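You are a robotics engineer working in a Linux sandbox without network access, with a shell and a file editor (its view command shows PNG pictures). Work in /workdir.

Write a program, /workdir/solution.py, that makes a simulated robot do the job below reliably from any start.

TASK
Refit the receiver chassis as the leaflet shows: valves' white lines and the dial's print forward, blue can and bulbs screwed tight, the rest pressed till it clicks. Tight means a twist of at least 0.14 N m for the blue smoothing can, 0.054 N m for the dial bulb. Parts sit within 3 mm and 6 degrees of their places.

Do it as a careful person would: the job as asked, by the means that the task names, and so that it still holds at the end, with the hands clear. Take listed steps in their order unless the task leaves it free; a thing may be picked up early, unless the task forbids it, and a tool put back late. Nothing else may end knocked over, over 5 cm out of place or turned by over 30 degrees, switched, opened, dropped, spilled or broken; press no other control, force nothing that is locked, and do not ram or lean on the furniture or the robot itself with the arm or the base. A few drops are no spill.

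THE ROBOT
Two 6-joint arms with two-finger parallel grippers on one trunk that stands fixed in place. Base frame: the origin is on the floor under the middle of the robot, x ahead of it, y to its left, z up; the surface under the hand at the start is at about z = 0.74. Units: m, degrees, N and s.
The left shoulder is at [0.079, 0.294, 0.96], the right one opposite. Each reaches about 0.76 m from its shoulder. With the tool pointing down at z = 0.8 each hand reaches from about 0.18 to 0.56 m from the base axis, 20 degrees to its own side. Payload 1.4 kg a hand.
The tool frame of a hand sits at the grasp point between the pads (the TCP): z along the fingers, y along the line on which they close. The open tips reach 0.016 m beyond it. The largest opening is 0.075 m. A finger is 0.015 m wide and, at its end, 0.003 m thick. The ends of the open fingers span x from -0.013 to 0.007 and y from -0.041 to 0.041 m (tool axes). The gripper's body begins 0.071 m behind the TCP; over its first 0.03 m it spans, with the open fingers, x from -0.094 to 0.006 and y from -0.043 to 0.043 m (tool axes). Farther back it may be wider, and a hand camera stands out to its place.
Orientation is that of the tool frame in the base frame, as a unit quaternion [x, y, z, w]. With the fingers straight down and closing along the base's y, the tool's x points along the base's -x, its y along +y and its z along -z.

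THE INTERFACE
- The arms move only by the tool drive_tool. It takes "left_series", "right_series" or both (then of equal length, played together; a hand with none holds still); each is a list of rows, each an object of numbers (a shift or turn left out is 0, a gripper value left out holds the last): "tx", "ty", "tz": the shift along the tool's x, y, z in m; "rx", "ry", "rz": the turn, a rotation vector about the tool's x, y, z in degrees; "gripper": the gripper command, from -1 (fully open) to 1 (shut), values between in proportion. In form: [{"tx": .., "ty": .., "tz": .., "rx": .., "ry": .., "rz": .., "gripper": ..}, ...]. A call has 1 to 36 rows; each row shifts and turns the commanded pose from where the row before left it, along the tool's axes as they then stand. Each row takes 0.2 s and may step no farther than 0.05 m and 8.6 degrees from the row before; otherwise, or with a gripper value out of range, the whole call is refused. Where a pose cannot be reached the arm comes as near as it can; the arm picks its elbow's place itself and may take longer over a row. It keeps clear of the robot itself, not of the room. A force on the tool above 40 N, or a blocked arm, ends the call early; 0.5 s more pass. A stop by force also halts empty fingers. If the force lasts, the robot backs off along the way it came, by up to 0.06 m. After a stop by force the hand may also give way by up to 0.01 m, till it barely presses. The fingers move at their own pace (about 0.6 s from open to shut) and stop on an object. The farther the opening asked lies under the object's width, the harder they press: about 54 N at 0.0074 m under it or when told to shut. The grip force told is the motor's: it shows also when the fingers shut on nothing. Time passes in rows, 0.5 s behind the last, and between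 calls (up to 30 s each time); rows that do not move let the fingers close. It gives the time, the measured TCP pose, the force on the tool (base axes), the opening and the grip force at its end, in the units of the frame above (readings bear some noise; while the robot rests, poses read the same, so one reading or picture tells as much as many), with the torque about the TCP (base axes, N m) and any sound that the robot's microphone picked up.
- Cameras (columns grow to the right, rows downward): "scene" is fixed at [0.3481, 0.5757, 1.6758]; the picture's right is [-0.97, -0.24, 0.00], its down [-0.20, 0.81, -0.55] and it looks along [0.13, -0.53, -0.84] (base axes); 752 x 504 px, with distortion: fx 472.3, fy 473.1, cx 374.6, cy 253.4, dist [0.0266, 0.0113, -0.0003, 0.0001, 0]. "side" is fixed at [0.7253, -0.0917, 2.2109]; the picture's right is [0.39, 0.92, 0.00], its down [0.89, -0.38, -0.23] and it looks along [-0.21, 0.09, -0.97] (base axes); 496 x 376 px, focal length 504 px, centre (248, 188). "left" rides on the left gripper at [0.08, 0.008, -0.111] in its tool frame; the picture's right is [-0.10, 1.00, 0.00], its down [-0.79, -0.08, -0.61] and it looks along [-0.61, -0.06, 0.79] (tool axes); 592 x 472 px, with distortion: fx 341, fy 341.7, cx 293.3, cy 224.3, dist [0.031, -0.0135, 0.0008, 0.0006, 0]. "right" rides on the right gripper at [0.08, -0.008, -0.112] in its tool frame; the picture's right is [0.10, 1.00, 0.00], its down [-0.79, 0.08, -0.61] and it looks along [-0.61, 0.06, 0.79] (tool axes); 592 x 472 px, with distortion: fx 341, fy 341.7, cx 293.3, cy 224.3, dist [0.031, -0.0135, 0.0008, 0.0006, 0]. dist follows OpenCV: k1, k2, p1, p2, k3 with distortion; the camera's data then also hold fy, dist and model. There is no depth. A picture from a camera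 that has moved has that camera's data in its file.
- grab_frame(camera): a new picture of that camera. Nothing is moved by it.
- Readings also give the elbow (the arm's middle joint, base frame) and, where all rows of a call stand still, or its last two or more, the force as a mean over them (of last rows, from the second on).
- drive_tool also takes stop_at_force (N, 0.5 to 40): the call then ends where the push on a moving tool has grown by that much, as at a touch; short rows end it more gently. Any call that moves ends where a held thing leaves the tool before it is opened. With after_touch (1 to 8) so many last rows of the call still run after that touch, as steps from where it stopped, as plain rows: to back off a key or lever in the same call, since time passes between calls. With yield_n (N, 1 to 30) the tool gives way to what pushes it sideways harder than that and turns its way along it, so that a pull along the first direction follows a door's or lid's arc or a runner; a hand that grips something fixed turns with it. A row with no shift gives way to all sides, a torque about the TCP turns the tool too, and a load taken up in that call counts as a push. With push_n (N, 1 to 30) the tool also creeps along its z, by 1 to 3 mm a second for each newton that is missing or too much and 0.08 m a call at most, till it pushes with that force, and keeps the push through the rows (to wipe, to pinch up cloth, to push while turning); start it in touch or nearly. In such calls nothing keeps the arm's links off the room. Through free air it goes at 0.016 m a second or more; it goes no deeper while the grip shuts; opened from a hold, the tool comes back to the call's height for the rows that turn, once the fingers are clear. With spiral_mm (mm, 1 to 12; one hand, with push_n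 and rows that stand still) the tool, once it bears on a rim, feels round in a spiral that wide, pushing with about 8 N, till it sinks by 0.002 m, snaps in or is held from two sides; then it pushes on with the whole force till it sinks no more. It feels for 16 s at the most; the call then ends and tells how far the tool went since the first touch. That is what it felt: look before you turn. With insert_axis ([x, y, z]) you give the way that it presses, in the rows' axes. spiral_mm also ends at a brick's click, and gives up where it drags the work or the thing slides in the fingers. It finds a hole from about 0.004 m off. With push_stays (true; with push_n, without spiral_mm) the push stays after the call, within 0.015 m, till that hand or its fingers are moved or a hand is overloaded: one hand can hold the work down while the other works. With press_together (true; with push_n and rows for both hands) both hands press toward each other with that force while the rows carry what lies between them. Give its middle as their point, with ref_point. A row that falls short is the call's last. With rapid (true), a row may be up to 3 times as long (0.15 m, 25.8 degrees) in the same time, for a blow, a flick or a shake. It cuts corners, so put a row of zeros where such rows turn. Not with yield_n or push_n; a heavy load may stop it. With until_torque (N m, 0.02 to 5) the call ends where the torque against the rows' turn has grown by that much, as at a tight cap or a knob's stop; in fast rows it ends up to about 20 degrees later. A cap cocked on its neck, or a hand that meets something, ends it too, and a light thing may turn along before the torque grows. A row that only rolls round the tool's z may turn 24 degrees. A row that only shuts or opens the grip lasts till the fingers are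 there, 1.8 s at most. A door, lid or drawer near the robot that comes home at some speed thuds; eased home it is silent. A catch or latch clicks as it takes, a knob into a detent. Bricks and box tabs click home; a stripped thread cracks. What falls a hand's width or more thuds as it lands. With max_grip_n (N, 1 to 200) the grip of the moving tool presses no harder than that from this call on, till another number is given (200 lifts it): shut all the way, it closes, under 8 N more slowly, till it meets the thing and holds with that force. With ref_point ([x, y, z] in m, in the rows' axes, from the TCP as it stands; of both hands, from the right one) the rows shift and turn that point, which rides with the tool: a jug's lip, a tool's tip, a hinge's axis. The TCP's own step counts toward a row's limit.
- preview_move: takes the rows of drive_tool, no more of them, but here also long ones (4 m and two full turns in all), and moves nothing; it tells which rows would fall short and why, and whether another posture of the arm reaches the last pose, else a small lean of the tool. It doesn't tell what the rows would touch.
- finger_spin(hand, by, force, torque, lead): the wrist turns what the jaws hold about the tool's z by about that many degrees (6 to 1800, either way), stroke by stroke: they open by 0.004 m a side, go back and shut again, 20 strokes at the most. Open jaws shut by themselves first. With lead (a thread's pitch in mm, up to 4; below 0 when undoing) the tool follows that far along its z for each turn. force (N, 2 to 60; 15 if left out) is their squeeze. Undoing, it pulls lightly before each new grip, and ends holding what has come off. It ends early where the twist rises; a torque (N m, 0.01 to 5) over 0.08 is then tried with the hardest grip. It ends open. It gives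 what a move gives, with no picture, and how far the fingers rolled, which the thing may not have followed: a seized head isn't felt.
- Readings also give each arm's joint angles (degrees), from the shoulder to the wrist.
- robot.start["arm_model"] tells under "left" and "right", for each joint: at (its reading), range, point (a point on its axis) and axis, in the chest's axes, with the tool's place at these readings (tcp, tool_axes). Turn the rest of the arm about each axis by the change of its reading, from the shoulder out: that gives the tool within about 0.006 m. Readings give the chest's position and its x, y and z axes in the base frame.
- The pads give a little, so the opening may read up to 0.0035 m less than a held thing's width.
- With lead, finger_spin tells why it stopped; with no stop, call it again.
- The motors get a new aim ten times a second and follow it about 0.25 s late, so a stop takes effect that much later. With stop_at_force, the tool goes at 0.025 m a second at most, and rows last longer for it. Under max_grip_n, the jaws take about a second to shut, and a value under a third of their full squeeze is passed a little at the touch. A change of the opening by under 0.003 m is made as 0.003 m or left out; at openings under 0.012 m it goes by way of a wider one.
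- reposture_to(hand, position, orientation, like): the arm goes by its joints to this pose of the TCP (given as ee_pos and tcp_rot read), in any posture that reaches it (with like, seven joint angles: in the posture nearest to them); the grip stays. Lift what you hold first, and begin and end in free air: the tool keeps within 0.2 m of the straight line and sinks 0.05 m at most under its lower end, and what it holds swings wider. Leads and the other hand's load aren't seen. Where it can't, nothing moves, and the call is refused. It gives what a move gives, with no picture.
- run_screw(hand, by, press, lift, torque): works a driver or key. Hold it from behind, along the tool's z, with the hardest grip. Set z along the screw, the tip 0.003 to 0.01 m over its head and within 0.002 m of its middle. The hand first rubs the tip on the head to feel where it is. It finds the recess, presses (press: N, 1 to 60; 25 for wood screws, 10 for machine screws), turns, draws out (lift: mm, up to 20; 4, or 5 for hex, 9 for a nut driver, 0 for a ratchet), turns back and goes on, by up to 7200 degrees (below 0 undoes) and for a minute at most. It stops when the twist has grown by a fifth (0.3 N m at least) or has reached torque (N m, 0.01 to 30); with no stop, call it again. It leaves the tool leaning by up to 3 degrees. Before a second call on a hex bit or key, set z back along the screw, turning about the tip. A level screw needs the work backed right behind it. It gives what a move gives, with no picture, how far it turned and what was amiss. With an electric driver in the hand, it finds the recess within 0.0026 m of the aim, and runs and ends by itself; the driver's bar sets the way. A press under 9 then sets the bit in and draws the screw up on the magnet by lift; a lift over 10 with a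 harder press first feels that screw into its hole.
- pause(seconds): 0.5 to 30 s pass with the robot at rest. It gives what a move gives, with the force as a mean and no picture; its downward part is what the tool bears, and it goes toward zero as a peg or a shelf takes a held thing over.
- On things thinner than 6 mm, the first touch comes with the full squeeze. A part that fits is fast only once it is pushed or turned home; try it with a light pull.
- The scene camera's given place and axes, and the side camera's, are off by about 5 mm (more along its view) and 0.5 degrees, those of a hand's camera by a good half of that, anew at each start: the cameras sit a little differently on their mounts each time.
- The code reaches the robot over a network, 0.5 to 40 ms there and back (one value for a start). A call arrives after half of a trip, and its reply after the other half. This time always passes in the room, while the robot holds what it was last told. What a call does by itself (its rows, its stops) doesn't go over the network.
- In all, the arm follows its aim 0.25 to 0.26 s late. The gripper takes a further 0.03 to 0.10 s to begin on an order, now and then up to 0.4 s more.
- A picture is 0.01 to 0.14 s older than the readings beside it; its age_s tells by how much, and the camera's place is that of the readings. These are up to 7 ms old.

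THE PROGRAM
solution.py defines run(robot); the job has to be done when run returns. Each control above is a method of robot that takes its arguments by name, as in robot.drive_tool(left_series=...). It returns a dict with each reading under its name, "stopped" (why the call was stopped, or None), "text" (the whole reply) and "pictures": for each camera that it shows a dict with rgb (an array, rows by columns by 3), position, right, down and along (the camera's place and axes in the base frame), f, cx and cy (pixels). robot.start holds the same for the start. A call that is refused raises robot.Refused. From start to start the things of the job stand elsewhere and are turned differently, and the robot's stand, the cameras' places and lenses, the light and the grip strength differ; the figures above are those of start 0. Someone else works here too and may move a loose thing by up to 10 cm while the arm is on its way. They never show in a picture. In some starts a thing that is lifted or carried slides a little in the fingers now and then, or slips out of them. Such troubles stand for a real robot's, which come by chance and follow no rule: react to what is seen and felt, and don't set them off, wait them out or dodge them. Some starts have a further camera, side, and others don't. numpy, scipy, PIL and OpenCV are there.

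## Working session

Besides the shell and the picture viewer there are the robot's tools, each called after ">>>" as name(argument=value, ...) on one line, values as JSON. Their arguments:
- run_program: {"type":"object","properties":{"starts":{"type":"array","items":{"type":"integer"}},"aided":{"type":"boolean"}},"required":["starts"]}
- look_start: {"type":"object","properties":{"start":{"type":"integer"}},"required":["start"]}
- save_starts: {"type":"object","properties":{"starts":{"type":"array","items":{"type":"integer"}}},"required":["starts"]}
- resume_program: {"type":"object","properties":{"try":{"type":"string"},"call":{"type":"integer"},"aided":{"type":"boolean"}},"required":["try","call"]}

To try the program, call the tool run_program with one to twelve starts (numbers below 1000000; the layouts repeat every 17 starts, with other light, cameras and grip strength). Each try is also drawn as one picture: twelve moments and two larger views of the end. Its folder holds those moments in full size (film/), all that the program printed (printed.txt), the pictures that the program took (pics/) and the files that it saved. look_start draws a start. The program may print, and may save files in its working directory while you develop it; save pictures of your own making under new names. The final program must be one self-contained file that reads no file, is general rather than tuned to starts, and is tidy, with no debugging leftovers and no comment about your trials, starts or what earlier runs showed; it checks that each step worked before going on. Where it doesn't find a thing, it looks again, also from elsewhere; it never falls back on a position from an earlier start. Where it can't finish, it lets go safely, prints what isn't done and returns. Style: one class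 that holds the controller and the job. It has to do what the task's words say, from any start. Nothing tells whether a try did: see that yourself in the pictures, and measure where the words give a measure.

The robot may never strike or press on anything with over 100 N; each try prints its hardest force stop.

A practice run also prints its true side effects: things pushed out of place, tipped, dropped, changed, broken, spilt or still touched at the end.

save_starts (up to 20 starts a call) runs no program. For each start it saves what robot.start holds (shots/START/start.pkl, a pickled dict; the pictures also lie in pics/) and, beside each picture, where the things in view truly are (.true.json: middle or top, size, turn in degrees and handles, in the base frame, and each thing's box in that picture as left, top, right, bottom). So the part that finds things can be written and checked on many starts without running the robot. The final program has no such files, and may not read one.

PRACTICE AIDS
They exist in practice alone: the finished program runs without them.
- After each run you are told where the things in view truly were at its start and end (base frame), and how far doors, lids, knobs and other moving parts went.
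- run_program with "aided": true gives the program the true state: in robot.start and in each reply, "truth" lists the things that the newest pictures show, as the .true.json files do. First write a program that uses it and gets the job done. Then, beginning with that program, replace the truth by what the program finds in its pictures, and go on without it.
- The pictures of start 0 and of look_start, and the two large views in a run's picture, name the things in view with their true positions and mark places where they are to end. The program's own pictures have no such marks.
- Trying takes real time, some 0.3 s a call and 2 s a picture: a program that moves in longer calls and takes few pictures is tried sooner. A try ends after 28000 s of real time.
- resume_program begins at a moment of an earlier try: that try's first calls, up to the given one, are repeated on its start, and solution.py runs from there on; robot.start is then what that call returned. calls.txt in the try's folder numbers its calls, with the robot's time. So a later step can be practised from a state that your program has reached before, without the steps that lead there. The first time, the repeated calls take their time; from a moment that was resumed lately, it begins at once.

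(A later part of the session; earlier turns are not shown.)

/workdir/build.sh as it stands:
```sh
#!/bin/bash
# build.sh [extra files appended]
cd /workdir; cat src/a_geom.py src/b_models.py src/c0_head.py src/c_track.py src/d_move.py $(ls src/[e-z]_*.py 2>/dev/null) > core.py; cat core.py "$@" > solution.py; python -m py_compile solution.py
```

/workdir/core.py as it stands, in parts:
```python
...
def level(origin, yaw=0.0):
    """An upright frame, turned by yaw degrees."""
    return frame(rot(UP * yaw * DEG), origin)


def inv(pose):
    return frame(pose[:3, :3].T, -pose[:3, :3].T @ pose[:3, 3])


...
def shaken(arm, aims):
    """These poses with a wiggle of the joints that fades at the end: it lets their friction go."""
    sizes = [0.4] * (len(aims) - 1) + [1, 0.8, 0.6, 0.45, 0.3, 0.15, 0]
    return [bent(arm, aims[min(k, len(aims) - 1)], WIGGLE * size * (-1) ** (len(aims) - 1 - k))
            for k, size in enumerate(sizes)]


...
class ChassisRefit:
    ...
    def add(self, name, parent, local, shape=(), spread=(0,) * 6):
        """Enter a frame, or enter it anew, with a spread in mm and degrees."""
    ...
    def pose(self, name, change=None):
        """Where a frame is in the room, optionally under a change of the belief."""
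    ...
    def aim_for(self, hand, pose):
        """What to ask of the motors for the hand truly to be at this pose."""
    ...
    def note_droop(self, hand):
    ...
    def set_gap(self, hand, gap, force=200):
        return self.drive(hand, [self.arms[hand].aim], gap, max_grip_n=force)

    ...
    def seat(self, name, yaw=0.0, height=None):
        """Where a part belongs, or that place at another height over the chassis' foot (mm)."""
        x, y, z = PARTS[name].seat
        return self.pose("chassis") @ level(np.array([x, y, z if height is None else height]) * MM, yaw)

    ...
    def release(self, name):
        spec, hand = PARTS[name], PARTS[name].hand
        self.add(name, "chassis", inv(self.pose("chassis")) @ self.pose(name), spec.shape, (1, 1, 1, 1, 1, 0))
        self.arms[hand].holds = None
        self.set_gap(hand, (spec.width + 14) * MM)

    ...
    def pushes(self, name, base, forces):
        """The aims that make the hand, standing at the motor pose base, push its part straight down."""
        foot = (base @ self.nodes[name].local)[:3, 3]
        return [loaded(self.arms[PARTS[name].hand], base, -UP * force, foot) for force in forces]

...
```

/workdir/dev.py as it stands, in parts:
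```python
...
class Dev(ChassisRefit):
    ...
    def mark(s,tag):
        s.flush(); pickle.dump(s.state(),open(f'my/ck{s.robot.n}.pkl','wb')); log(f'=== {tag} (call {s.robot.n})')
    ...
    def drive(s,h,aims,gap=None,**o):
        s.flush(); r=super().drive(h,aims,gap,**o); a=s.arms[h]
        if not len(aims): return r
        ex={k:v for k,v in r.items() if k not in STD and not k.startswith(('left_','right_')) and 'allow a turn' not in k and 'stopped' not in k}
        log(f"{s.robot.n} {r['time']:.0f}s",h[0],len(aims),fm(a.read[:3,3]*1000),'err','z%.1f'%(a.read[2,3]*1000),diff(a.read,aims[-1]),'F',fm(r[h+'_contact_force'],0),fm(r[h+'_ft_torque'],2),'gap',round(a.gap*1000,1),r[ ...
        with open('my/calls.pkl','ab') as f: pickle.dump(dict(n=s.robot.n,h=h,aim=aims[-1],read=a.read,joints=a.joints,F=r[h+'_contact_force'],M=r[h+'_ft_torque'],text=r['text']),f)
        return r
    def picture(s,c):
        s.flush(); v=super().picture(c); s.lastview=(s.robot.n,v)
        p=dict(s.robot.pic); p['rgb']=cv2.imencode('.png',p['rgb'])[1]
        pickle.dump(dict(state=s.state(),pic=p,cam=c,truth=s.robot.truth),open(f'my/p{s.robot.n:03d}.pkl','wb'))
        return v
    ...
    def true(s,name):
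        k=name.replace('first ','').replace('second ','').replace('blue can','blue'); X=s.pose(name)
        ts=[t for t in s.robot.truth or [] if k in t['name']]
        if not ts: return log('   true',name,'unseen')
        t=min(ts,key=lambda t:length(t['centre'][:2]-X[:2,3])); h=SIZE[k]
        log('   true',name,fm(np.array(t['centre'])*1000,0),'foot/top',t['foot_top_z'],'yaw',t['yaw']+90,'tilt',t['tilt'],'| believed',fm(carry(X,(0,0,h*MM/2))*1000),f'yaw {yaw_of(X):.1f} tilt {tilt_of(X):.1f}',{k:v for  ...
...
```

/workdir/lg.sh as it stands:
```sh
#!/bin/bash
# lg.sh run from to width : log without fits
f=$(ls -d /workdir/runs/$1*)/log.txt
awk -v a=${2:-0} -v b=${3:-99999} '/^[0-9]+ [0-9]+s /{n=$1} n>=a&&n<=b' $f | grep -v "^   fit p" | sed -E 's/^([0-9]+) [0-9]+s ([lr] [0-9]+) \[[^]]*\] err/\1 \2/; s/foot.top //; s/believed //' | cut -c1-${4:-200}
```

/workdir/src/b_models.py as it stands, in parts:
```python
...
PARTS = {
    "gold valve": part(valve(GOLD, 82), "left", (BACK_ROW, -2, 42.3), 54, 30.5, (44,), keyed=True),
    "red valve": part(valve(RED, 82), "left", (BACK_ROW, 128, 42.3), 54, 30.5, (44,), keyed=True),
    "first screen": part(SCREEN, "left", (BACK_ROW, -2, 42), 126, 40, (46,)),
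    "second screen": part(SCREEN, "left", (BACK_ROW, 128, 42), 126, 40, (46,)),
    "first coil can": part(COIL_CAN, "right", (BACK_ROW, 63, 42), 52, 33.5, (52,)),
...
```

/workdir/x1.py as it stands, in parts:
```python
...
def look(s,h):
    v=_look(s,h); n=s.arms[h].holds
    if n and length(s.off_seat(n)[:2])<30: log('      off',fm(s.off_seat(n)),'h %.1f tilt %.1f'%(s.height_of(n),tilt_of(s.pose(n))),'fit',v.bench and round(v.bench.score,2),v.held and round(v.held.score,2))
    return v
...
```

View /workdir/v/m1.png

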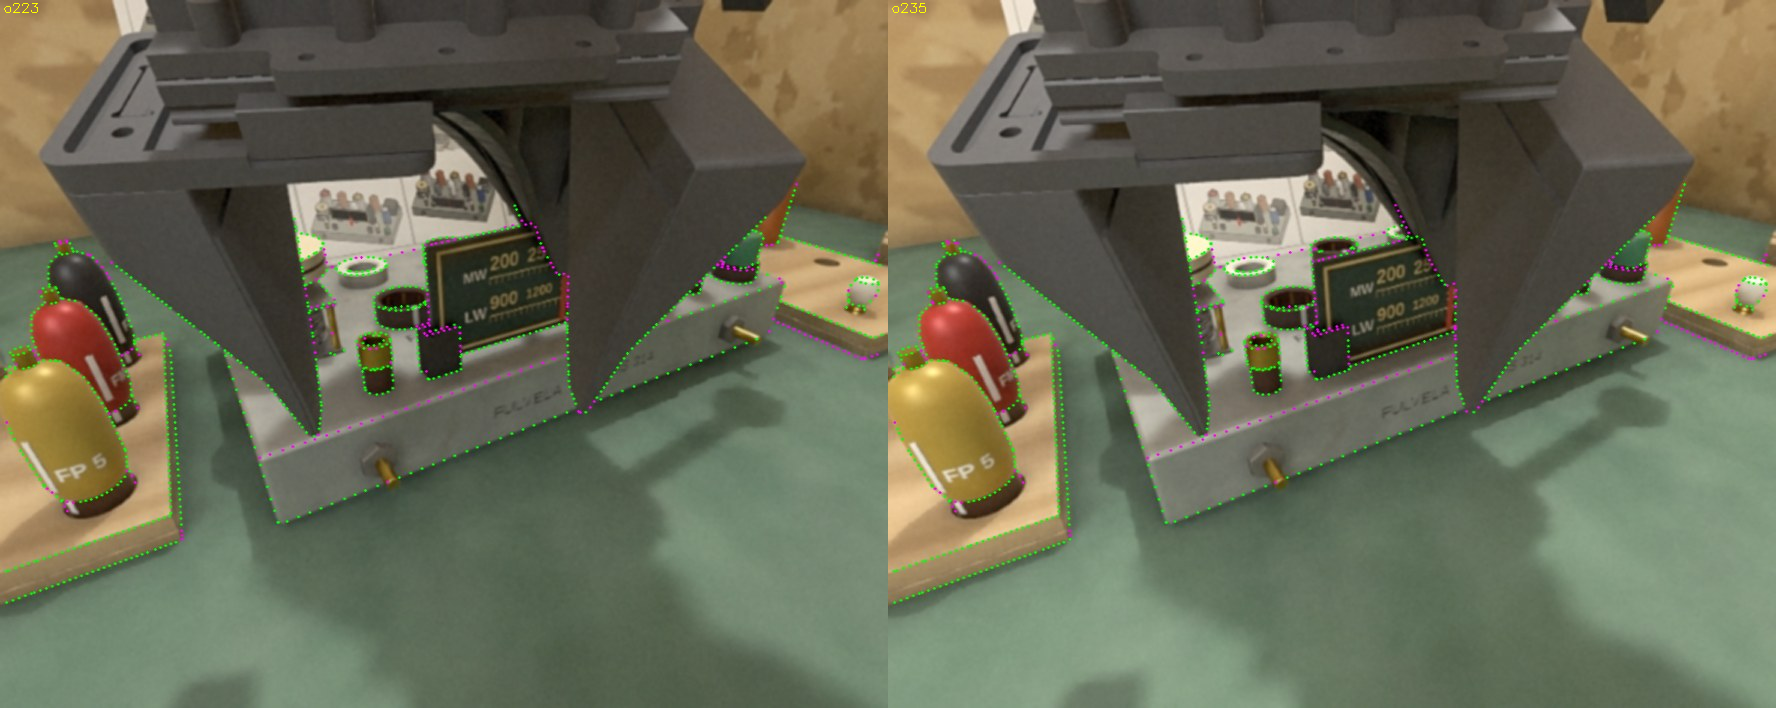

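```bash
cd /workdir && grep regrip runs/014_start2/log.txt | tr -d '\n' | sed 's/=== regrip (call//g'; echo; ./lg.sh 014 70 199 | grep "^[0-9]* r 2[0-9] "; cat > x2.py <<'EOF'
def run(robot):
    s=Dev(robot,'014_start2',181); h='right'; a=s.arms[h]; n='second bulb'
    for k in ('blue can',): s.add(k,'chassis',inv(s.pose('chassis'))@s.seat(k),PARTS[k].shape)
    def turn(d):
        c=level((a.aim@s.nodes[n].local)[:3,3]); s.drive(h,[c@level((0,0,0),-u)@inv(c)@a.aim for u in np.linspace(0,d,int(abs(d)/2)+2)[1:]])
    for grip in (8,12,16,22,30,40,200):
        s.set_gap(h,0,grip); turn(10); s.picture(h); s.true(n)
EOF
./build.sh dev.py x1.py x2.py
```

```text
 77) 83) 89) 95) 101) 107) 113) 163) 169) 175) 181) 187) 193) 199)
72 r 24 [-2.8 0.9 -3.0 0.3 0.6 0.4] F [-5 -2 -1] [0.12 0.01 0.03] gap 31.1 13.7  
78 r 24 [-1.8 1.1 -0.6 0.4 0.4 0.2] F [8 4 2] [-0.02 0.16 -0.04] gap 31.1 14.5  
84 r 24 [-1.5 -0.3 -0.1 0.1 0.2 -0.0] F [-6 -2 0] [0.10 0.06 0.03] gap 31.1 14.1  
90 r 24 [-1.7 1.3 -0.3 0.3 -0.0 0.3] F [0 0 0] [0.02 -0.03 0.02] gap 31.5 7.2  
96 r 24 [-0.2 2.3 -4.3 0.3 0.1 0.1] F [2 1 -0] [0.10 -0.09 0.04] gap 31.1 15.8  
102 r 24 [-0.3 1.1 -1.4 0.0 -0.1 -0.1] F [-6 -4 -1] [-0.03 0.02 0.02] gap 31.5 7.5  
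108 r 24 [-0.4 0.7 0.7 -0.1 -0.3 -0.0] F [-4 -2 0] [0.05 -0.08 0.02] gap 31.1 14.5  
114 r 28 [-2.4 1.2 -0.6 -0.0 0.4 -0.1] F [-1 0 -0] [-0.01 -0.02 0.00] gap 35.0 0.0  
132 r 22 [-2.6 1.8 4.8 -0.2 0.2 -1.6] F [-8 -3 1] [0.30 -0.62 -0.30] gap 20.3 55.1  
133 r 25 [-2.6 1.9 4.7 -0.2 0.1 -1.9] F [-5 -2 -0] [0.28 -0.30 -0.35] gap 20.3 55.3  
158 r 28 [1.0 -0.7 -0.6 -0.6 -0.0 -0.3] F [2 -0 0] [-0.02 -0.03 0.04] gap 14.0 7.4  
164 r 28 [0.1 -0.1 -0.0 -0.6 0.1 -0.1] F [0 -1 0] [0.01 -0.02 0.01] gap 14.3 5.7  
170 r 28 [-0.5 -0.1 0.3 -0.7 -0.0 -0.3] F [4 1 1] [-0.07 0.01 -0.04] gap 14.3 6.1  
176 r 28 [1.0 -0.6 -2.0 -1.3 -0.1 -0.2] F [-0 0 -0] [-0.02 -0.05 0.06] gap 14.0 6.4  
182 r 28 [1.4 6.1 -2.8 -0.1 -0.6 -0.0] F [-0 -0 -1] [0.04 0.05 0.01] gap 14.0 5.2  
188 r 28 [-0.1 2.8 -1.0 -0.4 -0.5 0.1] F [-1 -0 -0] [-0.01 -0.01 0.06] gap 14.3 7.2  
194 r 28 [0.6 2.4 -0.5 -0.6 -0.7 -0.3] F [7 2 -1] [-0.05 0.05 0.05] gap 15.0 8.0  
```

>>> resume_program(try="014_start2", call=181, aided=true)

```text
start 2: the program ran to its end; ended at 427 s after 21 calls; force stops 0; side effects: rc lamp1 is still touched; picture: runs/016_start2/film.png
truly, at the start (base frame, m): receiver chassis middle [0.528, -0.003, 0.784], turned -87.0 degrees; black dial glass middle [0.461, -0.401, 0.774], turned -154.0 degrees; red valve middle [0.543, 0.222, 0.787], turned -64.0 degrees; gold valve middle [0.479, 0.221, 0.787], turned -124.0 degrees; grey valve middle [0.541, 0.288, 0.783], turned -79.0 degrees; glass valve middle [0.605, 0.289, 0.792], turned -104.0 degrees; black valve middle [0.607, 0.223, 0.789], turned -49.0 degrees; cream tuning drum middle [0.477, 0.287, 0.758], turned -89.0 degrees; copper coil can middle [0.562, -0.226, 0.779], turned -91.0 degrees; silver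 valve screen middle [0.453, 0.362, 0.771], turned -93.0 degrees; copper coil can middle [0.561, -0.292, 0.779], turned -91.0 degrees; silver valve screen middle [0.703, 0.371, 0.771], turned -78.0 degrees; blue smoothing can middle [0.497, -0.291, 0.781], turned -91.0 degrees; green voltage plug middle [0.498, -0.225, 0.758], turned -91.0 degrees; dial bulb middle [0.434, -0.223, 0.761], turned -91.0 degrees; dial bulb middle [0.433, -0.289, 0.761], turned -91.0 degrees
truly, at the end (base frame, m): receiver chassis middle [0.527, -0.003, 0.784], turned -87.0 degrees; black dial glass middle [0.461, -0.401, 0.774], turned -154.0 degrees; red valve middle [0.543, 0.222, 0.787], turned -64.0 degrees; gold valve middle [0.479, 0.221, 0.787], turned -124.0 degrees; grey valve middle [0.541, 0.288, 0.783], turned -79.0 degrees; glass valve middle [0.605, 0.289, 0.792], turned -104.0 degrees; black valve middle [0.607, 0.223, 0.789], turned -49.0 degrees; cream tuning drum middle [0.522, 0.125, 0.823], turned 137.0 degrees; copper coil can middle [0.561, -0.226, 0.779], turned -95.0 degrees; silver valve screen middle [0.453, 0.362, 0.771], turned -93.0 degrees; copper coil can middle [0.561, -0.292, 0.779], turned -91.0 degrees; silver valve screen middle [0.703, 0.371, 0.771], turned -78.0 degrees; blue smoothing can middle [0.533, -0.133, 0.818], turned 30.0 degrees; green voltage plug middle [0.472, -0.147, 0.797], turned -83.0 degrees; dial bulb middle [0.434, -0.224, 0.761], turned -91.0 degrees; dial bulb middle [0.47, -0.108, 0.812], turned 2.0 degrees
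```

```bash
cd /workdir && ./lg.sh 016 | sed 's/|.*//'
```

```text
182 r 1 z825.9 [-1.6 4.0 0.0 -0.1 -0.0 -0.2] F [-1 0 0] [0.00 -0.01 -0.02] gap 14.0 5.4  
183 r 6 z825.7 [-1.5 4.3 -0.2 -0.2 -0.2 0.6] F [-6 -3 0] [0.01 0.01 0.04] gap 14.0 5.4  
   true second bulb [470 -108 812] [0.796, 0.827] yaw 108.0 tilt 0 
185 r 1 z826.1 [-1.4 4.7 0.2 -0.1 -0.1 0.3] F [1 1 0] [0.02 -0.01 0.04] gap 14.0 10.2  
186 r 6 z826.1 [-1.0 4.2 0.2 -0.4 -0.5 0.7] F [2 2 0] [0.01 0.06 0.08] gap 14.0 11.1  
   true second bulb [470 -108 812] [0.796, 0.827] yaw 100.0 tilt 0 
188 r 1 z826.3 [-1.0 4.6 0.4 -0.5 -0.1 0.6] F [4 2 -0] [0.02 0.02 0.12] gap 14.0 16.5  
189 r 6 z825.6 [-1.0 3.7 -0.3 -0.5 0.0 0.9] F [-7 -4 -1] [0.11 0.01 0.24] gap 14.0 16.9  
   true second bulb [470 -108 812] [0.796, 0.827] yaw 92.0 tilt 0 
191 r 1 z825.8 [-0.8 4.6 -0.1 -0.5 -0.1 1.1] F [1 0 -0] [0.04 0.04 0.10] gap 14.0 22.1  
192 r 6 z825.5 [-1.2 4.0 -0.4 -0.5 -0.1 1.4] F [-8 -5 -0] [0.00 0.06 0.26] gap 14.0 21.7  
   true second bulb [470 -108 812] [0.796, 0.827] yaw 91.0 tilt 0 
194 r 1 z825.8 [-0.6 3.7 -0.1 -0.5 -0.2 0.9] F [1 0 0] [0.04 0.10 0.10] gap 13.6 27.3  
195 r 6 z826.0 [-0.4 2.6 0.1 -0.6 0.1 1.8] F [-2 -3 1] [-0.01 0.03 0.25] gap 13.6 25.9  
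   true second bulb [470 -108 812] [0.796, 0.827] yaw 91.0 tilt 0 
197 r 1 z826.1 [-0.0 2.5 0.2 -0.5 -0.0 1.5] F [1 1 0] [-0.05 0.02 0.18] gap 13.6 32.4  
198 r 6 z826.1 [0.0 2.1 0.2 -0.5 -0.1 1.4] F [0 -0 0] [-0.03 -0.04 0.21] gap 13.6 33.1  
   true second bulb [470 -108 812] [0.796, 0.827] yaw 92.0 tilt 0 
200 r 1 z826.1 [0.0 2.3 0.2 -0.6 -0.3 1.2] F [2 1 1] [0.01 0.05 0.18] gap 13.6 55.3  
201 r 6 z825.7 [-1.3 2.8 -0.2 -0.6 0.1 1.4] F [-6 -4 -0] [0.03 -0.03 0.21] gap 13.3 55.0  
   true second bulb [470 -108 812] [0.796, 0.827] yaw 92.0 tilt 0 
```

```bash
cd /workdir && cat > x2.py <<'EOF'
def xstroke(s,n,sweep,grip,push=2):
    h=PARTS[n].hand; a=s.arms[h]; g=s.g; z=42.5
    at=lambda y:s.aim_for(h,s.seat(n,y,z)@G)
    G=g.hold
    ys=np.linspace(g.yaw,g.yaw-sweep,int(sweep/7)+2)
    for part in np.array_split(ys,3):
        s.drive(h,[s.pushes(n,at(y),[push])[0] for y in part]); s.picture(h); s.true(n)
    s.release(n)
    s.drive(h,[at(y) for y in ys[::-1]]+shaken(a,[at(ys[0])])); s.note_droop(h)
    s.add(n,'chassis',inv(s.pose('chassis'))@s.seat(n,g.yaw,z),PARTS[n].shape,(.3,.3,1,.5,.5,0)); s.look(h)
    s.grip(n,grip); s.mark('regrip')
def run(robot):
    s=Dev(robot,'014_start2',113); h='right'; a=s.arms[h]; n='blue can'
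    for i in range(3): xstroke(s,n,150,8)
    def turn(d):
        c=level((a.aim@s.nodes[n].local)[:3,3]); s.drive(h,[c@level((0,0,0),-u)@inv(c)@a.aim for u in np.linspace(0,d,int(abs(d)/2)+2)[1:]])
    for grip in (12,16,22,30,40,200):
        s.set_gap(h,0,grip); turn(14); s.picture(h); s.true(n)
EOF
./build.sh dev.py x1.py x2.py
```

```text
(no output)
```

>>> resume_program(try="014_start2", call=113, aided=true)

```text
start 2: the program ran to its end; ended at 311 s after 48 calls; force stops 0; side effects: rc capacitor is still touched; picture: runs/017_start2/film.png
truly, at the start (base frame, m): receiver chassis middle [0.528, -0.003, 0.784], turned -87.0 degrees; black dial glass middle [0.461, -0.401, 0.774], turned -154.0 degrees; red valve middle [0.543, 0.222, 0.787], turned -64.0 degrees; gold valve middle [0.479, 0.221, 0.787], turned -124.0 degrees; grey valve middle [0.541, 0.288, 0.783], turned -79.0 degrees; glass valve middle [0.605, 0.289, 0.792], turned -104.0 degrees; black valve middle [0.607, 0.223, 0.789], turned -49.0 degrees; cream tuning drum middle [0.477, 0.287, 0.758], turned -89.0 degrees; copper coil can middle [0.562, -0.226, 0.779], turned -91.0 degrees; silver valve screen middle [0.453, 0.362, 0.771], turned -93.0 degrees; copper coil can middle [0.561, -0.292, 0.779], turned -91.0 degrees; silver valve screen middle [0.703, 0.371, 0.771], turned -78.0 degrees; blue smoothing can middle [0.497, -0.291, 0.781], turned -91.0 degrees; green voltage plug middle [0.498, -0.225, 0.758], turned -91.0 degrees; dial bulb middle [0.434, -0.223, 0.761], turned -91.0 degrees; dial bulb middle [0.433, -0.289, 0.761], turned -91.0 degrees
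truly, at the end (base frame, m): receiver chassis middle [0.527, -0.003, 0.784], turned -87.0 degrees; black dial glass middle [0.461, -0.401, 0.774], turned -154.0 degrees; red valve middle [0.543, 0.222, 0.787], turned -64.0 degrees; gold valve middle [0.479, 0.221, 0.787], turned -124.0 degrees; grey valve middle [0.541, 0.288, 0.783], turned -79.0 degrees; glass valve middle [0.605, 0.289, 0.792], turned -104.0 degrees; black valve middle [0.607, 0.223, 0.789], turned -49.0 degrees; cream tuning drum middle [0.522, 0.125, 0.823], turned 137.0 degrees; copper coil can middle [0.562, -0.226, 0.779], turned -91.0 degrees; silver valve screen middle [0.453, 0.362, 0.771], turned -93.0 degrees; copper coil can middle [0.561, -0.292, 0.779], turned -91.0 degrees; silver valve screen middle [0.703, 0.371, 0.771], turned -78.0 degrees; blue smoothing can middle [0.533, -0.133, 0.818], turned 2.0 degrees; green voltage plug middle [0.498, -0.224, 0.758], turned -91.0 degrees; dial bulb middle [0.434, -0.223, 0.761], turned -91.0 degrees; dial bulb middle [0.433, -0.289, 0.761], turned -91.0 degrees
```

```bash
cd /workdir && ./lg.sh 017 | sed 's/|.*//' | grep -v "^[0-9]* r \(1\|30\) "
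```

```text
114 r 8 z843.0 [3.3 4.2 10.6 0.6 -1.4 1.3] F [-2 -1 2] [0.04 -0.03 0.15] gap 31.5 10.9  
   true blue can [533 -133 818] [0.783, 0.853] yaw 92.0 tilt 0 
116 r 8 z840.9 [2.3 2.6 8.2 0.5 -1.3 1.0] F [-8 -3 1] [0.02 -0.09 0.18] gap 31.1 10.1  
   true blue can [533 -133 818] [0.783, 0.853] yaw 92.0 tilt 0 
118 r 7 z840.7 [0.2 4.6 7.7 0.7 -0.9 1.5] F [-1 -0 1] [0.01 0.05 0.19] gap 31.1 10.3  
   true blue can [533 -133 818] [0.783, 0.853] yaw 92.0 tilt 0 
=== regrip (call 123)
124 r 8 z838.2 [2.7 4.4 6.6 0.4 -1.0 0.9] F [-7 -3 -1] [0.04 -0.03 0.18] gap 31.5 7.3  
   true blue can [533 -133 818] [0.783, 0.853] yaw 92.0 tilt 0 
126 r 8 z837.2 [0.0 2.6 5.1 0.4 -0.6 0.5] F [-6 -2 1] [0.06 -0.03 0.14] gap 31.1 5.3  
   true blue can [533 -133 818] [0.783, 0.853] yaw 92.0 tilt 0 
128 r 7 z837.7 [-0.2 5.8 5.1 0.9 -0.6 0.9] F [8 3 1] [-0.01 0.09 0.13] gap 31.5 6.0  
   true blue can [533 -133 818] [0.783, 0.853] yaw 92.0 tilt 0 
=== regrip (call 133)
134 r 8 z840.2 [3.6 4.1 7.3 0.5 -1.5 0.6] F [4 1 2] [0.04 0.06 0.16] gap 31.8 7.7  
   true blue can [533 -133 818] [0.783, 0.853] yaw 92.0 tilt 0 
136 r 8 z839.1 [-0.4 3.0 6.4 0.5 -0.5 0.5] F [6 3 1] [0.00 0.09 0.04] gap 31.1 5.1  
   true blue can [533 -133 818] [0.783, 0.853] yaw 92.0 tilt 0 
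138 r 7 z838.0 [-0.9 5.6 5.0 1.0 -0.6 1.2] F [-7 -3 -1] [0.03 -0.02 0.13] gap 31.5 6.0  
   true blue can [533 -133 818] [0.783, 0.853] yaw 92.0 tilt 0 
=== regrip (call 143)
145 r 8 z842.1 [-0.2 2.9 1.6 0.4 -0.5 1.2] F [3 1 0] [-0.01 0.11 0.15] gap 31.1 10.2  
   true blue can [533 -133 818] [0.783, 0.853] yaw 92.0 tilt 0 
148 r 8 z842.1 [0.9 3.2 1.6 0.4 -0.6 1.3] F [3 1 0] [0.07 0.13 0.18] gap 31.5 11.5  
   true blue can [533 -133 818] [0.783, 0.853] yaw 92.0 tilt 0 
151 r 8 z842.5 [1.0 2.5 2.0 0.2 -0.8 2.5] F [9 2 0] [0.01 0.25 0.38] gap 31.1 20.8  
   true blue can [533 -133 818] [0.783, 0.853] yaw 92.0 tilt 0 
154 r 8 z841.6 [-1.1 0.1 1.1 -0.2 -0.0 1.6] F [-7 -4 -1] [0.13 0.01 0.33] gap 31.1 26.6  
   true blue can [533 -133 818] [0.783, 0.853] yaw 92.0 tilt 0 
157 r 8 z841.7 [-0.2 0.0 1.2 -0.1 -0.3 3.2] F [-2 -3 0] [0.21 0.17 0.50] gap 31.1 34.0  
   true blue can [533 -133 818] [0.783, 0.853] yaw 92.0 tilt 0 
160 r 8 z841.8 [2.1 0.3 1.3 0.2 -0.6 3.9] F [1 -3 1] [0.29 0.12 0.73] gap 30.4 51.4  
   true blue can [533 -133 818] [0.783, 0.853] yaw 92.0 tilt 0 
```

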